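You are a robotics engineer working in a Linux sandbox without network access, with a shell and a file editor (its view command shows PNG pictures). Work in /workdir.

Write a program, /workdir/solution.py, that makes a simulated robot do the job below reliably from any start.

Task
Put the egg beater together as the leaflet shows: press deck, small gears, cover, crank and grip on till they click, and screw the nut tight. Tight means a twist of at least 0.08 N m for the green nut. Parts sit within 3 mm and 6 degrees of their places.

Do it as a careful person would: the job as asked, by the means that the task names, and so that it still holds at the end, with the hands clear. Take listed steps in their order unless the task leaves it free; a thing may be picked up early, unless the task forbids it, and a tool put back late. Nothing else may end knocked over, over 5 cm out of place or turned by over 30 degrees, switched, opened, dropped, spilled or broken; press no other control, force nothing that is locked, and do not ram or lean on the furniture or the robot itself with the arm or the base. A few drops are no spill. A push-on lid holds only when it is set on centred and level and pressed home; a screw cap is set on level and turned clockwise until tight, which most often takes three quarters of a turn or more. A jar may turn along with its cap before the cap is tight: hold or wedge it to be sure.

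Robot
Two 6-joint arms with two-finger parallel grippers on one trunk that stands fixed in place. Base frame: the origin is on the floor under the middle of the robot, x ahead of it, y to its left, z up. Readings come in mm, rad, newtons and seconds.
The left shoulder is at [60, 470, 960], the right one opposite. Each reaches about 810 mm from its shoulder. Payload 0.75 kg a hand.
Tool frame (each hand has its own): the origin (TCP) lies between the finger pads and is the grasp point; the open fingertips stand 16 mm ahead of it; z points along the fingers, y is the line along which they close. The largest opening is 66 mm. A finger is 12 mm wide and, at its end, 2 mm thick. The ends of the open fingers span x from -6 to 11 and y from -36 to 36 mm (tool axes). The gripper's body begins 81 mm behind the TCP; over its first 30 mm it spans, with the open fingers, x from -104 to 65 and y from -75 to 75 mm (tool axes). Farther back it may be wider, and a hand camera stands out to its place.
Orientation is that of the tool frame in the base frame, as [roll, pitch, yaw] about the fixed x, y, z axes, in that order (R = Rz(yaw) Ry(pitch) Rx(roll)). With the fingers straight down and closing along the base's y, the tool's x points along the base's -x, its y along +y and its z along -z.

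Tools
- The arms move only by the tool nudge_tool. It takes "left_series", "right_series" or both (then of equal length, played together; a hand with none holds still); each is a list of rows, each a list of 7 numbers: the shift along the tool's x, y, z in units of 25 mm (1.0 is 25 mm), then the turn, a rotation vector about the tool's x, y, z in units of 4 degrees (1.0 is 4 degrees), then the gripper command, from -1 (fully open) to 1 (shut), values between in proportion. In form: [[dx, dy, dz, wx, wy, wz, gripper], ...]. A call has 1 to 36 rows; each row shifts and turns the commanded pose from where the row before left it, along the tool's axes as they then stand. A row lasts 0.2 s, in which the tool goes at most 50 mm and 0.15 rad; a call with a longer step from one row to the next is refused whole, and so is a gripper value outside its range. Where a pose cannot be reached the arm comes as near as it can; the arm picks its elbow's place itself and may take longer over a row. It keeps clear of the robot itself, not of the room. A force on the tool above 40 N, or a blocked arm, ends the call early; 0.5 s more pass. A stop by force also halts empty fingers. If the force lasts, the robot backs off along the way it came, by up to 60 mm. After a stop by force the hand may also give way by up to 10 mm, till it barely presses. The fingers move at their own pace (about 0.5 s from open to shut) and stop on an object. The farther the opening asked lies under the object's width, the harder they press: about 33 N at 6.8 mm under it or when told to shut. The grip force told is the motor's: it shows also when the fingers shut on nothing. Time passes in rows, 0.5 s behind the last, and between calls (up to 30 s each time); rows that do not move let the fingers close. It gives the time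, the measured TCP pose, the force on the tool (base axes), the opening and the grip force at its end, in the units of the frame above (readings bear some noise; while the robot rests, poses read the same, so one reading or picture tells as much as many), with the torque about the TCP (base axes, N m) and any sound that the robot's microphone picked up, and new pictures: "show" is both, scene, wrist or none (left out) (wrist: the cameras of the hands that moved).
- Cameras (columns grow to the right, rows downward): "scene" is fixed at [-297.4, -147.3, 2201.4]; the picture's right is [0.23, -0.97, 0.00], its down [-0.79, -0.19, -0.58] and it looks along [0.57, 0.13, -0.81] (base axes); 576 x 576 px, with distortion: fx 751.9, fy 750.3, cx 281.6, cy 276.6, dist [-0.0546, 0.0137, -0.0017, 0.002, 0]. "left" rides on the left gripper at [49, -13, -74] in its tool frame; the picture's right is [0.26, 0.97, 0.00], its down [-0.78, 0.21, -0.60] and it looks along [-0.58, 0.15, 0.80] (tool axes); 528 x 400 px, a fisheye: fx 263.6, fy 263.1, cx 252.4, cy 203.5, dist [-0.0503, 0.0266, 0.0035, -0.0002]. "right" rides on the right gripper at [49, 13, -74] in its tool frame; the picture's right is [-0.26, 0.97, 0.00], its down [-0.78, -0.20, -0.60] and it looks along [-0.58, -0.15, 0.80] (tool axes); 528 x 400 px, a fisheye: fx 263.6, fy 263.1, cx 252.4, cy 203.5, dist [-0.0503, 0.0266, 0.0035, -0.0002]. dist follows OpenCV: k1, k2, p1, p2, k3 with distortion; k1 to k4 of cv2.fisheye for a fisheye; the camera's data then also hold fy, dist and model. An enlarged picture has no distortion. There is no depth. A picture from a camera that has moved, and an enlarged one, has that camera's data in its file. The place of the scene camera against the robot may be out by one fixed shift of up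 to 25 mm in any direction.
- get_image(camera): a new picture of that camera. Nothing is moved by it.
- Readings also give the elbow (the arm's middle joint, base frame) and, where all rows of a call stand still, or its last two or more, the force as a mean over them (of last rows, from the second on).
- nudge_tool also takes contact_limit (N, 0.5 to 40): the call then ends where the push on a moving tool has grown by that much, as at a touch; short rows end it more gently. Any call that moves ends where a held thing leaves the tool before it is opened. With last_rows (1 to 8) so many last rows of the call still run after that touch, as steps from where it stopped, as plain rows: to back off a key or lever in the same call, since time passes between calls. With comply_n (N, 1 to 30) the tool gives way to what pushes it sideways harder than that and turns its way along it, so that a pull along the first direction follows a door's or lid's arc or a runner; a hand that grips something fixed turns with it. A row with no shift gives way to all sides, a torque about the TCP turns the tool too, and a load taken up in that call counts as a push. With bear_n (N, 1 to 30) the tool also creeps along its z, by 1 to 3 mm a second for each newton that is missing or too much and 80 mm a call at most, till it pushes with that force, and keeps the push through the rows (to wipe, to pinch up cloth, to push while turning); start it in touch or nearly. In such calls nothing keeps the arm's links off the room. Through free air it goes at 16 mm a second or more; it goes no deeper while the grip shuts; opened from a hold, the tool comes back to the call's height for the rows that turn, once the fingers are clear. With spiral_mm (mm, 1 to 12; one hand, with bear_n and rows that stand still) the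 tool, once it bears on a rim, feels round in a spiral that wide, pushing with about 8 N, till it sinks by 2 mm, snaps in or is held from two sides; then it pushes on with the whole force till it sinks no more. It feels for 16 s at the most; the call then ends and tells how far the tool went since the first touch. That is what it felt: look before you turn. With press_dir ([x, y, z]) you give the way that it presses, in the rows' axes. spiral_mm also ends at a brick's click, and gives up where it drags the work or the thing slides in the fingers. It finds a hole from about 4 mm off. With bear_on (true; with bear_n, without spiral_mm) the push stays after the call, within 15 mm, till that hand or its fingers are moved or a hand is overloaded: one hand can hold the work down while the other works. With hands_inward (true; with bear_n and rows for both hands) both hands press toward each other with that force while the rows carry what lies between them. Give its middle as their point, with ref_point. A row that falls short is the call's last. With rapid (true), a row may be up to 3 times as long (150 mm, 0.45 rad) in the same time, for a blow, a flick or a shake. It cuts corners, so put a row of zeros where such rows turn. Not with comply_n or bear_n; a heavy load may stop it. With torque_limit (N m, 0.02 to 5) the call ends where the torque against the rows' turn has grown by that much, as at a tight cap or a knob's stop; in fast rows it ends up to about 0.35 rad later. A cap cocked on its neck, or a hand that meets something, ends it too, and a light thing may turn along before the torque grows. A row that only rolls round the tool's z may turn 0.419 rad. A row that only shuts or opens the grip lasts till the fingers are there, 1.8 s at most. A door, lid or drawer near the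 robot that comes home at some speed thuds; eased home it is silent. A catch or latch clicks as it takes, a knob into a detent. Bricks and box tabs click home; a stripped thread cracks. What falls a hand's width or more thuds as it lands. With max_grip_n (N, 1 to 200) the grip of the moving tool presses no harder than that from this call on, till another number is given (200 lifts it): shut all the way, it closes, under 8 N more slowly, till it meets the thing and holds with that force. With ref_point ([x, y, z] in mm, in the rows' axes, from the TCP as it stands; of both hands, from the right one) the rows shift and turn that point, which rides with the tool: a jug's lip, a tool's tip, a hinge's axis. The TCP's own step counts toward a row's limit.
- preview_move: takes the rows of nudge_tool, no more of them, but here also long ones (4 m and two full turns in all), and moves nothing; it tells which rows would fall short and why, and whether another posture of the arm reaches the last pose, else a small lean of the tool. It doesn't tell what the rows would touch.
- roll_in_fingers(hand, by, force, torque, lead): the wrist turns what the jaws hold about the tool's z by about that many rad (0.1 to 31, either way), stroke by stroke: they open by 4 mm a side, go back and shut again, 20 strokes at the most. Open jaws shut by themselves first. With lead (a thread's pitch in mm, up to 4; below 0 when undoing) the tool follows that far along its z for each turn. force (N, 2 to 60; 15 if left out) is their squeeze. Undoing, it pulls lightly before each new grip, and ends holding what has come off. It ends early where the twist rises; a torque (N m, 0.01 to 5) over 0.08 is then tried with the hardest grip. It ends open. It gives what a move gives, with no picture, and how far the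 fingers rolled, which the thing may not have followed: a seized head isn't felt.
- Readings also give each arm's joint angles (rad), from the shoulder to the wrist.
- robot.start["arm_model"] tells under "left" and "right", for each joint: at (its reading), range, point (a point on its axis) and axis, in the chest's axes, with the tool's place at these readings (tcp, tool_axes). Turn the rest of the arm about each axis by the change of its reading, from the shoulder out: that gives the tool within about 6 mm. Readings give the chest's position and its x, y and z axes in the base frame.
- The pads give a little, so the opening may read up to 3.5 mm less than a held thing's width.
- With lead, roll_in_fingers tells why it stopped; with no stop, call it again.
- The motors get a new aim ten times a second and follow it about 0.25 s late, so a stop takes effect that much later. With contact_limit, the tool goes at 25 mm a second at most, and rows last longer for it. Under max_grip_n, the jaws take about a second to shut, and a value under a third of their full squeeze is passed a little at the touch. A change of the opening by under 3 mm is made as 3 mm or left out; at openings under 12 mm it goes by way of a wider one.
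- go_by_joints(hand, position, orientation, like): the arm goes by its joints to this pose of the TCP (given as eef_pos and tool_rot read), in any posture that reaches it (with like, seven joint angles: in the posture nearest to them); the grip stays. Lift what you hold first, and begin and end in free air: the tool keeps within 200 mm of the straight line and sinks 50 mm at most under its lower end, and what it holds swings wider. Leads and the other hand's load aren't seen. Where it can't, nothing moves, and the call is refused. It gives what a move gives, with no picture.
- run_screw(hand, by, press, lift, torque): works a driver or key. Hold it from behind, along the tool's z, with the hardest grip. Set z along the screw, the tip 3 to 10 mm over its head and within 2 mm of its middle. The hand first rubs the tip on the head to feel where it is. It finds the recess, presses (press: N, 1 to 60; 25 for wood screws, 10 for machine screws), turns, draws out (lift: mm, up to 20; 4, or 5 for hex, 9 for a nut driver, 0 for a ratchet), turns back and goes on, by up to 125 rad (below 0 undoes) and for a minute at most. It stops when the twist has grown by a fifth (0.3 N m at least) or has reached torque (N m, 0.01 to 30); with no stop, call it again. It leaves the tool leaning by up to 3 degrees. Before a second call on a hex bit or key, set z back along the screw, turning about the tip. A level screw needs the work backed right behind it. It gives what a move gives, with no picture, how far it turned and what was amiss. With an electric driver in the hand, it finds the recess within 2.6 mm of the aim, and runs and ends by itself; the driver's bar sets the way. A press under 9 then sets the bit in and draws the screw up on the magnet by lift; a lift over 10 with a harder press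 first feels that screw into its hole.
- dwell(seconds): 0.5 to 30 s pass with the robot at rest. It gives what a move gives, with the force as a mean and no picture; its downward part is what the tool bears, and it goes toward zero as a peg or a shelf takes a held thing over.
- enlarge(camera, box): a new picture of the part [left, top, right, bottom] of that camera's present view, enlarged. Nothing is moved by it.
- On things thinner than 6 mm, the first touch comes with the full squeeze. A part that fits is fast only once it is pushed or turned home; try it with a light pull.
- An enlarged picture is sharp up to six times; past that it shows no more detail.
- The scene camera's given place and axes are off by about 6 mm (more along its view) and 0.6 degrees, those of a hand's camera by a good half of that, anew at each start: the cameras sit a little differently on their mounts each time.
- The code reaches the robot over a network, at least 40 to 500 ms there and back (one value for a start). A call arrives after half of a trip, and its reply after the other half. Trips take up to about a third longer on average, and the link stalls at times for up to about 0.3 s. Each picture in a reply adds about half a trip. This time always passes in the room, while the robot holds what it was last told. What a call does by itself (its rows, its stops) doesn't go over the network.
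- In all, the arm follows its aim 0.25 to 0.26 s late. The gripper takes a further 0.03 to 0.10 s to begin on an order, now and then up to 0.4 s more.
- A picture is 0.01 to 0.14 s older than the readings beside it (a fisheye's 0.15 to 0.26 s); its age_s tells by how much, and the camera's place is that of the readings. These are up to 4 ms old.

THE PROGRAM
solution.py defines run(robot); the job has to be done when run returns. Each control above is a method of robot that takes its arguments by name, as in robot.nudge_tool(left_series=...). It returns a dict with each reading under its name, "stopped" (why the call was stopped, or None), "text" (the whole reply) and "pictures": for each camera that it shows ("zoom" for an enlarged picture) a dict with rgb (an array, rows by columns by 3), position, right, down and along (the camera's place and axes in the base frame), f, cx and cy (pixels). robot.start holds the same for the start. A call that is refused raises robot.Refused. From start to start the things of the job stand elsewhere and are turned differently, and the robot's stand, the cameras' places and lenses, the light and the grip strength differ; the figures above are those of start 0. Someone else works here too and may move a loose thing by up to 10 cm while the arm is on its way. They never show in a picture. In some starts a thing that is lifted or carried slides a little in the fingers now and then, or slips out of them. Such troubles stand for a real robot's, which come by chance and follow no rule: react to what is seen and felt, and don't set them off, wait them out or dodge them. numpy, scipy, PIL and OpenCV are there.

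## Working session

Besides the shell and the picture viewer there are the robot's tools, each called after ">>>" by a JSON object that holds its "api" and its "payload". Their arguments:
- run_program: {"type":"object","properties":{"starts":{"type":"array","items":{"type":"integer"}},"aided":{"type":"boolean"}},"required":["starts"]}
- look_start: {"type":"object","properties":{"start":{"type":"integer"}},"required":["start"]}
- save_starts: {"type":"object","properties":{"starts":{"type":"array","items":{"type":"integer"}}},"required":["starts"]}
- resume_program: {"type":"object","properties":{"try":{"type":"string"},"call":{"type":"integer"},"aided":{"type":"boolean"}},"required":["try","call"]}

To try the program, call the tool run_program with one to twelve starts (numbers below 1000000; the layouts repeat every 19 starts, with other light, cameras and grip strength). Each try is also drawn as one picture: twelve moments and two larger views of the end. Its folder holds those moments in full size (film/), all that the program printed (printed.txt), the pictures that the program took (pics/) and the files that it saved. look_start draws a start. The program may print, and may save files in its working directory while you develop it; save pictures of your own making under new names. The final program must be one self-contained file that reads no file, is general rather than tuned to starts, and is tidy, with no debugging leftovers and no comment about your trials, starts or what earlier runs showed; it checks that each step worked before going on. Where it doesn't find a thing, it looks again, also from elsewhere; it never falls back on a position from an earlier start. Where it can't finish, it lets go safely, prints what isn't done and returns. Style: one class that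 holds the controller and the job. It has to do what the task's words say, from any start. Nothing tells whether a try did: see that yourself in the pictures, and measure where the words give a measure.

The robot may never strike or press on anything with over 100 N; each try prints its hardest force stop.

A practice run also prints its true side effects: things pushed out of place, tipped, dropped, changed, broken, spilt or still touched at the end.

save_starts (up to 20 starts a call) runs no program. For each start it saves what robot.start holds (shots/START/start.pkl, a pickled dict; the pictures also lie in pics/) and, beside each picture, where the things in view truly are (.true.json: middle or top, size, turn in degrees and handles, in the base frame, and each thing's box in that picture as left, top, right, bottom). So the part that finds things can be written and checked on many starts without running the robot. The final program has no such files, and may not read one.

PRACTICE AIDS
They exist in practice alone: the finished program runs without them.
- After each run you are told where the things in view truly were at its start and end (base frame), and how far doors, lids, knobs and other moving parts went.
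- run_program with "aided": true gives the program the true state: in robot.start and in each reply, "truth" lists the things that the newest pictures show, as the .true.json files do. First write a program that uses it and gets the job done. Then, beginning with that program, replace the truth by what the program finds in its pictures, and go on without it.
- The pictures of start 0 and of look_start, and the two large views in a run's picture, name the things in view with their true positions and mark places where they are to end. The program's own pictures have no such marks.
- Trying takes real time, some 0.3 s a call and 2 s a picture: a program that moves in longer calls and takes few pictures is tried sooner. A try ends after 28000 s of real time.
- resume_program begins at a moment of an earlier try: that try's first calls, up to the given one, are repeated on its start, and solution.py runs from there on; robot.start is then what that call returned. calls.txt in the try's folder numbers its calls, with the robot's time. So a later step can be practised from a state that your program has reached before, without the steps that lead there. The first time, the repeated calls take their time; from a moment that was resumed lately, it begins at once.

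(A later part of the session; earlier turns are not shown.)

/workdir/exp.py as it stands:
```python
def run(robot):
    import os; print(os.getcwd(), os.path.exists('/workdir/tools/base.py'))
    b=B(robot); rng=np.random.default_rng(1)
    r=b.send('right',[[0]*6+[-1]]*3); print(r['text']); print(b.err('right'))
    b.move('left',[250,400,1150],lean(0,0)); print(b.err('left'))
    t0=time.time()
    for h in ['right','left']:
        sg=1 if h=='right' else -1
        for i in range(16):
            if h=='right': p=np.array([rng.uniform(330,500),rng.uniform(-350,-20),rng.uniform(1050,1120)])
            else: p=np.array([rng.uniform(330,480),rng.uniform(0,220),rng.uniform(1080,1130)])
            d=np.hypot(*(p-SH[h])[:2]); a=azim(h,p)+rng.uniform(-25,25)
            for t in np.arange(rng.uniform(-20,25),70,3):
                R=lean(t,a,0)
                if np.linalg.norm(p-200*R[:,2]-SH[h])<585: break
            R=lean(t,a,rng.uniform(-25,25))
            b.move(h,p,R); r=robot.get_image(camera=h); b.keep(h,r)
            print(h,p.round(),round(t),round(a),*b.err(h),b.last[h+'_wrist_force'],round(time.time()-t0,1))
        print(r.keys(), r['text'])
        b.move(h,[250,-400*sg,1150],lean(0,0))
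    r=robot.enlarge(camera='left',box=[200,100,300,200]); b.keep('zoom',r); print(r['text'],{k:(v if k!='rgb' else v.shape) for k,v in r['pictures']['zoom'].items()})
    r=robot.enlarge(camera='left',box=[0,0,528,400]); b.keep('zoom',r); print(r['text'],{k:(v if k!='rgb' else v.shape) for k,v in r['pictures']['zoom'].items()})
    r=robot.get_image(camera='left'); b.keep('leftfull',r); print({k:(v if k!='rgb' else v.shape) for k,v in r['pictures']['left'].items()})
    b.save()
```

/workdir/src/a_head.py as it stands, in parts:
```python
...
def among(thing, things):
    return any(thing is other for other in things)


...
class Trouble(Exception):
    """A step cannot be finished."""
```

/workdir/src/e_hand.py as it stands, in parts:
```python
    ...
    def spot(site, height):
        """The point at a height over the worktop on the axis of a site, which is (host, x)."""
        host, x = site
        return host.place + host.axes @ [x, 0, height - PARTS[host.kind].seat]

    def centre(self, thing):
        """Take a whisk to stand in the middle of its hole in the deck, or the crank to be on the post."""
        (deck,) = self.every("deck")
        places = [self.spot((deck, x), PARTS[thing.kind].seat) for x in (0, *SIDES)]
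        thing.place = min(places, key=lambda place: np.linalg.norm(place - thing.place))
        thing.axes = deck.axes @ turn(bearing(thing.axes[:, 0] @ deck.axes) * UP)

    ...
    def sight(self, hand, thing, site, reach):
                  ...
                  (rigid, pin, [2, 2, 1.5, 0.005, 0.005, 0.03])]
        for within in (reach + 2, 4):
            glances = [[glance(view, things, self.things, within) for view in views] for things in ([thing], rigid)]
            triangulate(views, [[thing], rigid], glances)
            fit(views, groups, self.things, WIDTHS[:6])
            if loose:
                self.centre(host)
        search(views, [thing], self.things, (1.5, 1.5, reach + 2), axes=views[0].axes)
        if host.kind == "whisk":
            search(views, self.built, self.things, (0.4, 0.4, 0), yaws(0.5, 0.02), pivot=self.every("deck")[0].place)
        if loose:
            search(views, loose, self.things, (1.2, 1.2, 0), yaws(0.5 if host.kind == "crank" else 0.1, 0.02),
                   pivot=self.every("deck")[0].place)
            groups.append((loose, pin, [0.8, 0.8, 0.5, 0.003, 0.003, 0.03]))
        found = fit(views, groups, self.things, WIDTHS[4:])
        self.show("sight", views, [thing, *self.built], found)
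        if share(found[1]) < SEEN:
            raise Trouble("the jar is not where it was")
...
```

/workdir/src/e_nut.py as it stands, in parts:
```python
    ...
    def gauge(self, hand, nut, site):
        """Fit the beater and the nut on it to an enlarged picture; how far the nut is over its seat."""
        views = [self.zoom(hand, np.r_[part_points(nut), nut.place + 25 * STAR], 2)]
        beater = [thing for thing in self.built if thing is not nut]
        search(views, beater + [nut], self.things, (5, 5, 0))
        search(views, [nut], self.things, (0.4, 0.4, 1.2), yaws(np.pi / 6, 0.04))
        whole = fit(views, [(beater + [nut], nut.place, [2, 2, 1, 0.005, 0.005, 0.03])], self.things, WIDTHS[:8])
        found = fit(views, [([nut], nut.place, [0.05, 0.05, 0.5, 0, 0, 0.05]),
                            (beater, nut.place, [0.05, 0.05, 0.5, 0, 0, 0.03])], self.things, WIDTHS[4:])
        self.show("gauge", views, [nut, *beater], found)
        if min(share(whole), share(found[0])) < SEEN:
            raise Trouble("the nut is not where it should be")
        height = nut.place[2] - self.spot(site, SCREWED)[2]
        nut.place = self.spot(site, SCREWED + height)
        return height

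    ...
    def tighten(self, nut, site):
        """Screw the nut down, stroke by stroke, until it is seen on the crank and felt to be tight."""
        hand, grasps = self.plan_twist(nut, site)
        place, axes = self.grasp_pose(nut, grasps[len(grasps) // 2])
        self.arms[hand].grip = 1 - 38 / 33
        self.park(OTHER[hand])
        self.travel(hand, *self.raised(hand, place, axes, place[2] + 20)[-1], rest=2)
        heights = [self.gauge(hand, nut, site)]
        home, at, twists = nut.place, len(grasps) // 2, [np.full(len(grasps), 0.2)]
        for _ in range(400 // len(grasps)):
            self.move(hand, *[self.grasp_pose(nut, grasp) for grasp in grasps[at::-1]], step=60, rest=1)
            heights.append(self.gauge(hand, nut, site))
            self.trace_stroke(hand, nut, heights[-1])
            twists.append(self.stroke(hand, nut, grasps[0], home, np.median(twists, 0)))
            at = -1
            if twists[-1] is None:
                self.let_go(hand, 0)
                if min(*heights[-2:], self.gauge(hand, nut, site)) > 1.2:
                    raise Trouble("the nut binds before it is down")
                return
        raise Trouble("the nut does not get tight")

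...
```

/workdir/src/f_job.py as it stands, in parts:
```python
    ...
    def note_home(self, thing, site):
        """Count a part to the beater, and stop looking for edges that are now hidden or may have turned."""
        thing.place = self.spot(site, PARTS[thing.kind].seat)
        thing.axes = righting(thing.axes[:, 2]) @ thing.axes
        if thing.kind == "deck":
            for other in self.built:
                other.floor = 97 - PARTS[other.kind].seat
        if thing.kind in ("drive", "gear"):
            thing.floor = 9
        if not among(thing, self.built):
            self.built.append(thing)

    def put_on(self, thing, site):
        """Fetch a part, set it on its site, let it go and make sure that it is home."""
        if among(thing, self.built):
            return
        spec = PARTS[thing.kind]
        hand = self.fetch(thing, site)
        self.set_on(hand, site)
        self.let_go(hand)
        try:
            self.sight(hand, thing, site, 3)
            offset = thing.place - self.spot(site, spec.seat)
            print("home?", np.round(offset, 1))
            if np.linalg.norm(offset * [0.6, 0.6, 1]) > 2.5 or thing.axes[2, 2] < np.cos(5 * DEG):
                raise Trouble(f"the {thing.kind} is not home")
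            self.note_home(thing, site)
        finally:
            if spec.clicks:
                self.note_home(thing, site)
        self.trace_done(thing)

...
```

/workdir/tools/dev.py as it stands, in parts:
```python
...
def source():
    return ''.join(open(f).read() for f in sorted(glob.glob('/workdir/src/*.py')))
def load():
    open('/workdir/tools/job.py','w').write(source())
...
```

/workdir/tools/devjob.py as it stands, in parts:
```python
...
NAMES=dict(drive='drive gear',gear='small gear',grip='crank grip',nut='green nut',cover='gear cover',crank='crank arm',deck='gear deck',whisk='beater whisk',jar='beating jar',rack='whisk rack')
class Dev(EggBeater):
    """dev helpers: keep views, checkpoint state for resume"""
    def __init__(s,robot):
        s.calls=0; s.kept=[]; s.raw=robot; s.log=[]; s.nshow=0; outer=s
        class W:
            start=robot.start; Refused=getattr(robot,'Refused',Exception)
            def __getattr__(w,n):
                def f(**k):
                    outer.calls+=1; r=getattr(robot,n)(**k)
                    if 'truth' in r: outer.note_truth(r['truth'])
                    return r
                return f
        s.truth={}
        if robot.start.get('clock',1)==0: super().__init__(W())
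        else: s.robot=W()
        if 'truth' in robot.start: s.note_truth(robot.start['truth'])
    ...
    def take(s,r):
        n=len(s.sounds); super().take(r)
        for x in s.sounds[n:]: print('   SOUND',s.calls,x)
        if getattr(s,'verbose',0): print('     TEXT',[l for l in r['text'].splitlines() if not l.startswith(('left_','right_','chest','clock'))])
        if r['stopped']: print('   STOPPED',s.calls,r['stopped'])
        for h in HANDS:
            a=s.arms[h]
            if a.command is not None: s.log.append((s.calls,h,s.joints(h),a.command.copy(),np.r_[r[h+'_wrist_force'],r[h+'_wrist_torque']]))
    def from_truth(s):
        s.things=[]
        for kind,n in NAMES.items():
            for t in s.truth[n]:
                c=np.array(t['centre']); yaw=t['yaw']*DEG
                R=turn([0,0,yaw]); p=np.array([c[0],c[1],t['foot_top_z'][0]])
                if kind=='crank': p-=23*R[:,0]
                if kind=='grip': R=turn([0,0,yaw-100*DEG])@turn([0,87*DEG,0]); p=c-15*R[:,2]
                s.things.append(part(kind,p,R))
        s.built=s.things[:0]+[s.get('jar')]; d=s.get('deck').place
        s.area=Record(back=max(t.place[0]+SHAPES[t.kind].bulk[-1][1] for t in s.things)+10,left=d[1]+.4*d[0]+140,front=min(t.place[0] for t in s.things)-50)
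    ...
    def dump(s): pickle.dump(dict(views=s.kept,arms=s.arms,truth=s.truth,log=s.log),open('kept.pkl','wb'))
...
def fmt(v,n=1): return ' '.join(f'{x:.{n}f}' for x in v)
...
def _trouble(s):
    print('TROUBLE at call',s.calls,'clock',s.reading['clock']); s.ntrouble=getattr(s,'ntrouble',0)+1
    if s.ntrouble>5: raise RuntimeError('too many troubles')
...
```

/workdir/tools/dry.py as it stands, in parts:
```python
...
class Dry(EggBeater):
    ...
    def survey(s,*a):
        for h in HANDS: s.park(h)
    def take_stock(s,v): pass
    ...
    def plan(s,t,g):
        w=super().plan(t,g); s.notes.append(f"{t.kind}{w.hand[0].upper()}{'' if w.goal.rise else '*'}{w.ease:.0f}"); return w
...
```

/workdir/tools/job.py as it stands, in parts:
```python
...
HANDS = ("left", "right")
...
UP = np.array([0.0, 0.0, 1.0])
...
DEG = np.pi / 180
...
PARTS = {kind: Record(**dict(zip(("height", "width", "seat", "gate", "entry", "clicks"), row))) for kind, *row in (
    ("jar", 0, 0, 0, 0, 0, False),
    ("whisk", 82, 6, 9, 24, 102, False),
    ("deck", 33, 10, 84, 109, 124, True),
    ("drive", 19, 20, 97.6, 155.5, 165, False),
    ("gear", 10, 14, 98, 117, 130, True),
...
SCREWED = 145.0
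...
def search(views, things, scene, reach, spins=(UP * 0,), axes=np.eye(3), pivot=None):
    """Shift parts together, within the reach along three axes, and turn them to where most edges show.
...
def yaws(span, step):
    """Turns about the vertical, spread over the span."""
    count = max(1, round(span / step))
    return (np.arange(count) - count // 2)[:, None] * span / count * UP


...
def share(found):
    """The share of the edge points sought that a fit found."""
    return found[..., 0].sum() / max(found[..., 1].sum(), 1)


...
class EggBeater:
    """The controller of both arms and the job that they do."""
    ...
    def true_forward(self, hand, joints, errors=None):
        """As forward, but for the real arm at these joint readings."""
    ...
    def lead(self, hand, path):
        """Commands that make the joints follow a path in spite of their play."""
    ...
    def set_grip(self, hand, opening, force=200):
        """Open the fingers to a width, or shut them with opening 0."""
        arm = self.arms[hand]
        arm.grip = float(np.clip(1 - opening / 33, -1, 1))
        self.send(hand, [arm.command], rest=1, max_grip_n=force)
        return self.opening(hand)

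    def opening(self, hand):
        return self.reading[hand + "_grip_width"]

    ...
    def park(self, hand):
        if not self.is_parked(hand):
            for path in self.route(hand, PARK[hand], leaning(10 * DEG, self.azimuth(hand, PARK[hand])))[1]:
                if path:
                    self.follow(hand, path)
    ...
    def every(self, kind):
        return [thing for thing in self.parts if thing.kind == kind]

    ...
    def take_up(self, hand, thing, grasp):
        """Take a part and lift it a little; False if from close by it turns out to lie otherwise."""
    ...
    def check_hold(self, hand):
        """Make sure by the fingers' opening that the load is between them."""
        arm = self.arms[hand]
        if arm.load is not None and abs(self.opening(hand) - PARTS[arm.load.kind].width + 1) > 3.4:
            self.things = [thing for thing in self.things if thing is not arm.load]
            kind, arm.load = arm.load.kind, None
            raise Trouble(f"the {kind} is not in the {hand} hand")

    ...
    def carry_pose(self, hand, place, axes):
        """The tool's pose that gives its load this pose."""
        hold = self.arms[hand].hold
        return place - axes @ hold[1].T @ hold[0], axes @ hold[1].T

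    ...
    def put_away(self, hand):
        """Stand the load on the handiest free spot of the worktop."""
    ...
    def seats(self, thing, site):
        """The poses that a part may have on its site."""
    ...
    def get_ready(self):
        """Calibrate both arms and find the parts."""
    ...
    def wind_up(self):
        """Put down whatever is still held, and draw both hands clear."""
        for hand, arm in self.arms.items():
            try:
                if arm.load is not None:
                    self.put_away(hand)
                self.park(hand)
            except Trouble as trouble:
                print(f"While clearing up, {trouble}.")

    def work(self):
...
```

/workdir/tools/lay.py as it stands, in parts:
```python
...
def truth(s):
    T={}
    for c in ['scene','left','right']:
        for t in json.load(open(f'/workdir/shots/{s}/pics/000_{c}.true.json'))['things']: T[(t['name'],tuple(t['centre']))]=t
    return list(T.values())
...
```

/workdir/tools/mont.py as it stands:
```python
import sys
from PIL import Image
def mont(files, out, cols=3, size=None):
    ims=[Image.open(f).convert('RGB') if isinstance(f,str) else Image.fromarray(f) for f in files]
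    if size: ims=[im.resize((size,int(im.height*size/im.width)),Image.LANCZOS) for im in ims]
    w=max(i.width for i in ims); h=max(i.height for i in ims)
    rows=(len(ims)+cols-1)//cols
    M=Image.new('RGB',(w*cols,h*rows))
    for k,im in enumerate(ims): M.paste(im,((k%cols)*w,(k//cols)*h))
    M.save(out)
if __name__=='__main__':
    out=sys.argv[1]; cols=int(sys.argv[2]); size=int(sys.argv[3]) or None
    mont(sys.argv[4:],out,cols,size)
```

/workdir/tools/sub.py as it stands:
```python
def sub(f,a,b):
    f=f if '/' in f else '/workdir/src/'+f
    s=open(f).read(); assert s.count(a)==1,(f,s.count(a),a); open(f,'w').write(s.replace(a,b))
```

```bash
cd /workdir; grep -h "gauge_nut" runs/024_start32/log.txt | tail -8 | cut -c1-120; for s in 20 28 30 33 36; do grep -h "gauge_nut" runs/024_start$s/log.txt | tail -2 | cut -c1-120; done; python3 - <<'E'
import cv2,numpy as np,glob
ims=[cv2.imread(f) for f in ('runs/024_start32/s093_gauge_nut.jpg','runs/024_start32/s094_gauge_nut.jpg',sorted(glob.glob('runs/024_start20/*gauge_nut.jpg'))[-1])]
ims=[cv2.resize(i,(430,430),interpolation=cv2.INTER_AREA) for i in ims]
cv2.imwrite('v/a.jpg',np.hstack(ims))
E
```

```text
[976] s090_gauge_nut 447.4 14.5 1046.3 tilt 0.6 0.1 yaw 15.8 found 303/500 451/632
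[994] s091_gauge_nut 447.3 14.6 1045.9 tilt 0.4 0.2 yaw 1.6 found 296/501 407/615
[1011] s092_gauge_nut 446.6 14.5 1045.6 tilt 0.5 0.0 yaw 7.1 found 308/502 403/608
[1034] s093_gauge_nut 447.2 14.6 1045.2 tilt 1.1 -0.3 yaw 13.5 found 257/502 380/610
[1055] s094_gauge_nut 448.0 16.4 1044.4 tilt 1.3 -0.2 yaw 16.8 found 130/502 297/750
[1123] s098_gauge_nut 449.1 15.6 1044.9 tilt 1.2 0.4 yaw 25.6 found 246/527 221/663
[1125] s099_gauge_nut 447.7 14.9 1045.2 tilt 0.7 0.1 yaw 33.7 found 325/501 395/577
[1138] s100_gauge_nut 448.0 15.5 1045.4 tilt 0.7 -0.1 yaw 32.4 found 304/504 304/539
[932] s080_gauge_nut 501.3 3.5 1045.3 tilt -0.4 0.2 yaw 16.6 found 307/528 414/631
[942] s081_gauge_nut 500.7 3.4 1045.2 tilt -0.3 0.5 yaw 8.0 found 298/504 335/516
[1034] s084_gauge_nut 409.3 -75.3 1045.8 tilt 0.9 0.0 yaw 93.7 found 293/501 390/796
[1051] s085_gauge_nut 410.4 -76.4 1046.0 tilt 0.4 1.0 yaw 106.3 found 287/509 325/560
[929] s077_gauge_nut 438.4 32.7 1044.5 tilt 0.0 -0.1 yaw -168.4 found 297/503 366/628
[947] s078_gauge_nut 439.6 34.9 1045.1 tilt 0.3 0.3 yaw 176.8 found 292/509 413/902
[994] s085_gauge_nut 428.5 -12.8 1044.8 tilt -0.1 -1.2 yaw 3.9 found 194/502 321/779
[1004] s086_gauge_nut 428.4 -13.5 1045.6 tilt -0.3 -0.6 yaw 5.9 found 274/510 280/574
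[1103] s093_gauge_nut 505.1 42.5 1044.2 tilt -0.2 0.3 yaw 37.3 found 312/501 405/621
[1116] s094_gauge_nut 504.8 44.0 1044.6 tilt -0.1 0.3 yaw 24.8 found 321/507 313/535
```

View /workdir/v/a.jpg

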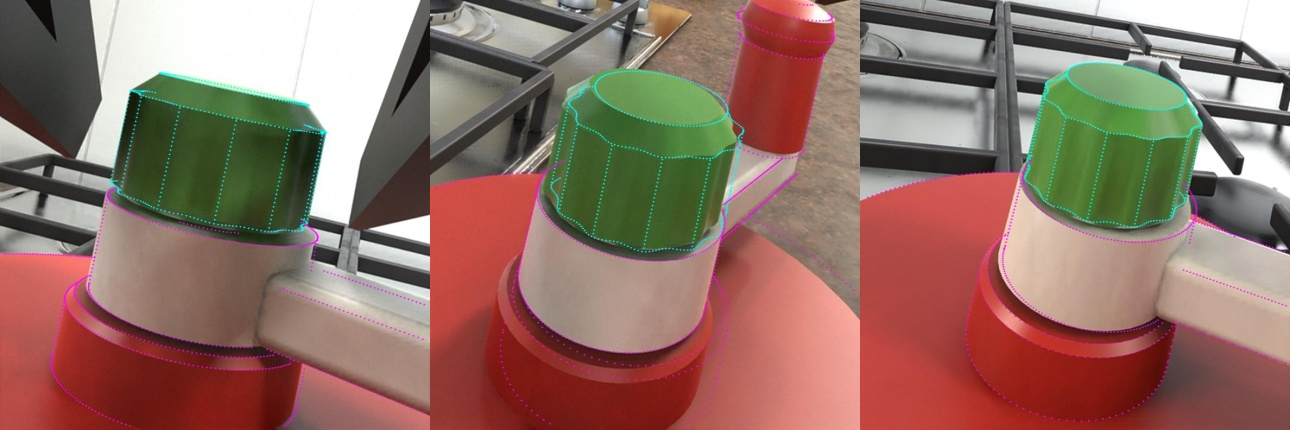

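```bash
cd /workdir; export OMP_NUM_THREADS=1; python3 - <<'E'
import sys,re; sys.path.insert(0,'tools')
from sub import sub
sub('e_nut.py','search(views, [nut], self.things, (0.4, 0.4, 1.2), yaws(np.pi / 6, 0.04))','search(views, [nut], self.things, (1.2, 1.2, 1.2), yaws(np.pi / 6, 0.04))')
sub('e_nut.py','[([nut], nut.place, [0.05, 0.05, 0.5, 0, 0, 0.05]),','[([nut], nut.place, [0.3, 0.3, 0.5, 0, 0, 0.05]),')
sub('e_nut.py','if min(*heights[-2:], self.gauge(hand, nut, site)) > 1.2:','if min(heights[-2:]) > 1.5:')
sub('e_hand.py','''        if host.kind == "whisk":
            search(''','''        if host.kind == "whisk" and loose:
            search(''')
sub('f_job.py','offset * [0.6, 0.6, 1]','offset * [0.45, 0.45, 1]')
sub('f_job.py','''        thing.place = self.spot(site, PARTS[thing.kind].seat)
        thing.axes = righting''','''        if site[0].kind in ("whisk", "crank"):
            self.centre(site[0])
        thing.place = self.spot(site, PARTS[thing.kind].seat)
        thing.axes = righting''')
E
python3 tools/dev.py; cat tools/dev.py; cat src/c_cal.py; cat > /tmp/n1.py <<'E'
import os; os.environ['OMP_NUM_THREADS']='1'
import sys; sys.path.insert(0,'/workdir/tools')
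from devjob import *
for run in sorted(glob.glob('/workdir/runs/024*')):
    out=[]
    for f in sorted(glob.glob(run+'/s*gauge_nut.pkl'))[::2]:
        k=pickle.load(open(f,'rb')); j=EggBeater.__new__(EggBeater); j.arms,j.things,j.built=k['arms'],k['things'],k['built']; j.parts=j.things
        nut=k['shown'][0]; site=(*j.every('deck'),0); ref=nut.place[2]-j.spot(site,SCREWED)[2]; nut.place=j.spot(site,SCREWED+ref+0.3)
        c=j.every('crank')[0]; j.centre(c); g=j.every('grip')[0]; g.place=j.spot((c,50),140)
        j.zoom=lambda *a:k['views'][0]; F=[]; j.show=lambda t,v,th,found:F.append(share(found[0]))
        try: h=j.gauge('left',nut,site)
        except Trouble: h=99
        out.append(f'{ref:.1f}>{h:.1f}({100*F[0]:.0f})')
    print(run[-7:],' '.join(out))
E
python3 /tmp/n1.py
```

```text
import sys,glob,pickle,time,os
import numpy as np
np.set_printoptions(precision=2,suppress=True,linewidth=200)
def source():
    return ''.join(open(f).read() for f in sorted(glob.glob('/workdir/src/*.py')))
def load():
    open('/workdir/tools/job.py','w').write(source())
if __name__=='__main__':
    load()
    if len(sys.argv)>1:
        open('/workdir/solution.py','w').write(source()+'\n\n'+open(sys.argv[1]).read())
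    # ---- Pictures and calibration ----

    def make_view(self, hand, reply):
        self.listen(reply)
        (picture,) = reply["pictures"].values()
        view = Record(hand=hand, rgb=picture["rgb"], joints=self.joints(hand), dist=picture.get("dist"),
                      focal=np.array([picture["f"], picture.get("fy", picture["f"])]),
                      centre=np.array([picture["cx"], picture["cy"]]),
                      arms=[(side, self.joints(side), self.opening(side)) for side in HANDS])
        self.place_view(view)
        return view

    def place_view(self, view):
        view.place, view.axes = self.camera_pose(view.hand, view.joints)
        view.hands = [(*self.true_forward(side, joints)[:2], opening) for side, joints, opening in view.arms]

    def camera_pose(self, hand, joints, errors=None):
        arm = self.arms[hand]
        errors = arm.errors if errors is None else errors
        tcp, tool, _ = self.true_forward(hand, joints, errors)
        return tcp + tool @ (arm.mount[0] + errors[12:15]), tool @ turn(errors[15:18]) @ arm.mount[1]

    def look(self, hand):
        """The whole picture of a hand's camera."""
        view = self.make_view(hand, self.robot.get_image(camera=hand))
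        self.arms[hand].lens = view
        return view

    def zoom(self, hand, points, margin):
        """An enlarged picture of a hand's camera that takes in these points with a margin."""
        lens = Record(**vars(self.arms[hand].lens))
        lens.place, lens.axes = self.camera_pose(hand, self.joints(hand))
        size = np.array(lens.rgb.shape[1::-1])
        pixels = np.clip(project(lens, points), 0, size)
        margin *= lens.focal[0] / np.linalg.norm(points.mean(0) - lens.place)
        half = np.clip(np.ptp(pixels, axis=0).max() / 2 + margin, 42, 150)
        middle = np.clip((pixels.min(0) + pixels.max(0)) / 2, half, size - half)
        box = np.round(np.r_[middle - half, middle + half]).astype(int).tolist()
        return self.make_view(hand, self.robot.enlarge(camera=hand, box=box))

    @staticmethod
    def grain(view):
        """The worktop's grain as seen from straight above, and where it is plain to see."""
        pixels = project(view, GRID)
        grey = np.log(sample(view.rgb, pixels).astype(np.float32).mean(2) + 10)
        grain = blur(grey, 1.0) - blur(grey, 4.0)
        reach = np.linalg.norm(GRID - view.place, axis=2)
        coarseness = reach ** 2 / (view.place[2] - TOP) / view.focal[0]
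        inside = sample(np.ones(view.rgb.shape[:2], np.float32), pixels) > 0.99
        edges = np.abs(blur(grey, 2.0) - blur(grey, 6.0)) > 0.13
        return grain, ~widen(edges | ~inside | (coarseness > 2.8), 5)

    @staticmethod
    def match_grain(first, second, search, half=12):
        """Pairs of cells at which two maps of the grain show the same patch."""
        room = ~widen(~first[1], 2 * half + 1) & ~widen(~second[1], half)
        border = search + half
        pairs = []
        for cell in np.argwhere(room[border:-border:16, border:-border:16]) * 16 + border:
            i, j = cell
            score = cv2.matchTemplate(second[0][i - border:i + border + 1, j - border:j + border + 1],
                                      first[0][i - half:i + half + 1, j - half:j + half + 1],
                                      cv2.TM_CCOEFF_NORMED)
            a, b = np.unravel_index(score.argmax(), score.shape)
            if score[a, b] > 0.6 and 0 < a < 2 * search and 0 < b < 2 * search:
                peaks = np.array([score[a - 1:a + 2, b], score[a, b - 1:b + 2]])
                fine = (peaks[:, 2] - peaks[:, 0]) / (2 * (peaks @ [-1, 2, -1]) + 1e-9)
                pairs.append([cell, cell + [a - search, b - search] + fine])
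        return np.reshape(pairs, (-1, 2, 2))

    def calibrate(self, views):
        """Fit the errors of both arms, so that all views agree about the worktop's grain."""
        wide = 50, (30, 20, 12, 8, 4, 2, 1)
        for search, spreads in (wide, wide, (8, (2, 1, 0.5)), (3, (0.5, 0.4))):
            maps = [self.grain(view) for view in views]
            links = []
            for i, j in zip(*np.triu_indices(len(views), 1)):
                cells = self.match_grain(maps[i], maps[j], search)
                if len(cells) >= 6:
                    points = GRID[0, 0] + np.pad(cells, ((0, 0), (0, 0), (0, 1)))
                    links.append([(k, (points[:, side] - views[k].place) @ views[k].axes)
                                  for side, k in enumerate((i, j))])
            for spread in spreads:
                misses = self.refine_errors(views, links, spread)
        shared = sum((miss < 1).sum() for ((i, _), (j, _)), miss in zip(links, misses)
                     if views[i].hand != views[j].hand)
        self.trace_shared(shared, misses)
        if shared < 150:
            raise Trouble("the two hands' cameras do not agree")

    def refine_errors(self, views, links, spread):
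        """One robust least-squares step on the arms' errors and a small slack of each view."""
        count = len(ERROR_SPREAD)
        slack = np.tile([0.25, 0.25, 0.25, 0.04 * DEG, 0.04 * DEG, 0.04 * DEG], len(views))
        chain = np.c_[np.zeros((6 * len(views), 2 * count)), np.diag(slack)]
        for k, view in enumerate(views):
            errors = self.arms[view.hand].errors
            for i, change in enumerate(np.diag(ERROR_SPREAD) * 1e-3):
                place, axes = self.camera_pose(view.hand, view.joints, errors + change)
                chain[6 * k:6 * k + 6, HANDS.index(view.hand) * count + i] = 1e3 * np.r_[
                    place - view.place, turn_of(axes @ view.axes.T)]
        normal, pull, misses = np.zeros((len(slack),) * 2), np.zeros(len(slack)), []
        for link in links:
            spots, slopes = [], []
            for k, rays in link:
                rays = rays @ views[k].axes.T
                rays = rays * (TOP - views[k].place[2]) / rays[:, 2:]
                slide = np.eye(3)[:2] - rays[:, :2, None] / rays[:, 2:, None] * UP
                spots.append((views[k].place + rays)[:, :2])
                slopes.append(np.concatenate([slide, np.cross(rays[:, None], slide)], 2))
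            miss, slope = spots[0] - spots[1], np.concatenate([slopes[0], -slopes[1]], 2)
            misses.append(np.linalg.norm(miss, axis=1))
            weight = 1 / (spread ** 2 + misses[-1] ** 2)
            index = np.concatenate([6 * k + np.arange(6) for k, _ in link])
            normal[np.ix_(index, index)] += np.einsum("n,nai,naj->ij", weight, slope, slope)
            pull[index] += np.einsum("n,nai,na->i", weight, slope, miss)
        now = np.r_[np.concatenate([self.arms[hand].errors / ERROR_SPREAD for hand in HANDS]),
                    np.zeros(len(slack))]
        step = -np.linalg.solve(chain.T @ normal @ chain + np.eye(len(now)), chain.T @ pull + now)
        for i, hand in enumerate(HANDS):
            self.arms[hand].errors += step[i * count:(i + 1) * count] * ERROR_SPREAD
        for view in views:
            self.place_view(view)
        return misses

    def survey(self, repeat):
        """Pictures of the worktop that the empty hands take from many poses, other ones for each repeat."""
        offset = -25 * (repeat > 0) * heading(2.0 * repeat + 2)
        for hand in HANDS[::-1] if not self.things else sorted(HANDS, key=lambda hand: -self.pose(hand)[0][2]):
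            self.park(hand)
        roof = max([part_points(thing)[:, 2].max() for thing in self.built]) + 25
        views = []
        for hand in HANDS:
            for *place, lean, azimuth, roll in SURVEY[hand] * (self.arms[hand].load is None):
                place, axes = place + offset, leaning(lean * DEG, azimuth * DEG, roll * DEG)
                place[2] += max(0, roof - self.body(hand, (place, axes))[:, 2].min())
                if self.solve(hand, place, axes) is not None:
                    self.arms[hand].grip = -1.0
                    self.travel(hand, place, axes, rest=3)
                    views.append(self.look(hand))
            self.park(hand)
        return views

start20 4.9>5.1(61) 5.1>4.9(59) 4.1>4.1(62) 3.5>3.5(58) 2.8>2.7(57) 2.5>2.5(59) 1.9>1.8(59) 1.7>1.8(58) 1.6>1.6(59) 1.0>1.0(58) 0.5>0.5(56) 0.2>0.1(61) -0.1>-0.2(58) -0.6>-0.5(63)
start28 6.0>6.1(60) 6.3>6.2(57) 5.8>6.2(50) 5.0>5.2(60) 4.5>4.7(58) 4.0>4.0(53) 3.0>3.3(61) 2.5>2.8(63) 1.7>2.1(56) 1.3>1.3(61) 0.8>0.8(55)
start30 4.9>5.3(52) 4.7>5.2(66) 4.6>5.0(62) 4.0>4.1(58) 3.6>3.7(67) 2.5>2.7(66) 2.1>2.2(59) 1.2>1.4(66) 0.6>1.1(64) 0.1>0.4(60) -0.8>-0.3(69)
start32 4.7>5.2(54) 4.3>4.4(58) 3.5>3.5(59) 2.8>2.7(62) 2.2>2.3(56) 1.8>1.8(59) 1.4>1.5(60) 0.7>0.6(60) -0.0>-0.0(63) -0.7>-0.8(60) -1.4>-1.4(54) -1.4>-0.9(56) -0.8>-0.4(61)
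start33 4.7>5.0(69) 5.0>5.6(63) 4.8>5.3(62) 4.5>5.1(62) 3.6>3.9(65) 3.1>3.7(60) 2.7>2.3(61) 1.8>2.2(66) 1.4>1.6(52) 0.9>1.0(50) 0.9>1.6(74)
start36 5.0>5.3(64) 5.0>5.2(57) 4.8>5.2(65) 4.4>4.7(65) 4.1>4.2(65) 3.7>3.8(65) 3.1>3.2(67) 2.6>2.6(65) 1.8>2.3(66) 1.3>1.5(68) 1.0>1.1(68) 0.4>0.5(66) -0.4>-0.2(69) -0.3>-0.1(65)
```

```bash
cd /workdir; export OMP_NUM_THREADS=1; python3 - <<'E'
import sys; sys.path.insert(0,'tools')
from sub import sub
sub('e_nut.py','if min(heights[-2:]) > 1.5:','if min(heights[-2:]) > 2:')
E
cat > tools/final.py <<'E'
"""writes the self-contained solution.py (or the file named) from src/, without the dev hooks"""
import sys,re,ast,builtins; sys.path.insert(0,'/workdir/tools')
from dev import source
s=source()
s=re.sub(r'\n    def (show|trace\w*)\(self, \*_\):\n        pass\n','',s)
s=re.sub(r'\n    trace\w+( = trace\w+)+\n','',s)
s=re.sub(r'(?m)^ +self\.(show|trace\w*)\(.*\n','',s)
s=re.sub(r'(?m)^ +print\(("PLAN"|"home\?"|f"took the).*\n','',s)
s=s.rstrip()+'\n\n\ndef run(robot):\n    EggBeater(robot).work()\n'
s=re.sub(r'\n{3,}(    (def|#|@))',r'\n\n\1',s)
s=re.sub(r'([^\n])\n(    # ----)',r'\1\n\n\2',s)
s=re.sub(r'\n{4,}','\n\n\n',s)
tree=ast.parse(s); assert not re.search(r'trace|self\.show\(',s)
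names=[n.id for n in ast.walk(tree) if isinstance(n,ast.Name) and isinstance(n.ctx,ast.Load)]+[n.attr for n in ast.walk(tree) if isinstance(n,ast.Attribute)]
for n in ast.walk(tree):
    if isinstance(n,ast.FunctionDef):
        if n.name not in names and n.name not in('run','__init__'): print('unused def',n.name)
        loads={x.id for x in ast.walk(n) if isinstance(x,ast.Name) and isinstance(x.ctx,ast.Load)}
        for x in {x.id for x in ast.walk(n) if isinstance(x,ast.Name) and isinstance(x.ctx,ast.Store)}|{a.arg for a in n.args.args}:
            if x not in loads and x not in('_',): print('unused local',n.name,x)
for n in tree.body:
    if isinstance(n,ast.Assign):
        for x in ast.walk(n.targets[0]):
            if isinstance(x,ast.Name) and x.id not in names: print('unused const',x.id)
print('lines',s.count('\n'),'long',[i+1 for i,l in enumerate(s.split('\n')) if len(l)>120])
open(sys.argv[1] if len(sys.argv)>1 else '/workdir/solution.py','w').write(s)
E
python3 tools/dev.py; cp solution.py tools/stub_dev.py; python3 tools/final.py /tmp/final.py
cat > tools/dropjob.py <<'E'
"""dev experiment: let parts go in mid-carry to see how they land"""
from devjob import *
class Dropper(Dev):
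    rng=np.random.default_rng(); todo=[]
    def follow(s,hand,path,rest=0):
        a=s.arms[hand]
        if a.load is not None and among(a.load,s.todo) and len(path)>5 and getattr(s,'travelling',0):
            s.todo=[t for t in s.todo if t is not a.load]
            cmds=s.lead(hand,path); k=int(s.rng.integers(1,max(2,int(len(cmds)*s.late))))
            rows=s.rows(hand,cmds[:k]); a.grip=float(1-(s.opening(hand)+5)/33); rows+=s.rows(hand,(cmds[k:]+cmds[-1:]*3)[:3])
            p=s.true_forward(hand,path[min(k+1,len(path)-1)]); print('LETGO',a.load.kind,'row',k,'of',len(cmds),'at',fmt(p[0]+p[1]@a.hold[0],0))
            for i in range(0,len(rows),36): s.take(s.robot.nudge_tool(**{hand+'_series':rows[i:i+36]}))
            s.set_grip(hand,0); s.check_hold(hand); raise Trouble('still held')
        super().follow(hand,path,rest)
    def travel(s,*a,**k):
        s.travelling=1
        try: super().travel(*a,**k)
        finally: s.travelling=0
    late=0.9
    def trace_trouble(s): print('TROUBLE at call',s.calls,'clock',s.reading['clock'])
def tell(j,kind):
    for t in j.truth[NAMES[kind]]: print('   LANDED',kind,{k:v for k,v in t.items() if k in('centre','foot_top_z','yaw','tilt','on')})
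def drop_all(robot):
    out=sys.stdout; sys.stdout=open('log.txt','w',buffering=1); j=Dropper(robot)
    try:
        j.get_ready(); jar=j.every('jar')[0]
        order=[t for t in j.parts if t.kind in('drive','gear','nut','crank','grip','cover')]; j.rng.shuffle(order)
        for t in order:
            j.todo=[t]
            try:
                for _ in range(2):
                    way=j.plan(t,lambda t:j.seats(t,(jar,0))); j.arms[way.hand].goal=way.goal
                    if j.take_up(way.hand,t,way.grasp): break
                spec=PARTS[t.kind]; j.travel(way.hand,*j.carry_pose(way.hand,way.goal.place+way.goal.rise*UP+20*UP*(way.goal.rise==0),way.goal.axes))
            except Trouble as e: print(e)
            for h in HANDS:
                if j.arms[h].load is not None: j.put_away(h)
            j.park(way.hand); j.robot.get_image(camera='scene'); tell(j,t.kind)
        j.take_stock(j.survey(0)); j.robot.get_image(camera='scene'); _s=j.trace_survey
        print('FOUND',[(t.kind,fmt(t.place,0),round(np.arccos(t.axes[2,2])/DEG)) for t in j.things])
    except Exception: traceback.print_exc(file=sys.stdout)
    finally: j.dump(); sys.stdout.flush(); sys.stdout=out
E
cat > solution.py <<'E'
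import sys; sys.path.insert(0,'/workdir/tools')
from dropjob import drop_all
def run(robot): drop_all(robot)
E
```

```text
unused def on_level
unused local search score
unused local take_up width
lines 1807 long []
```

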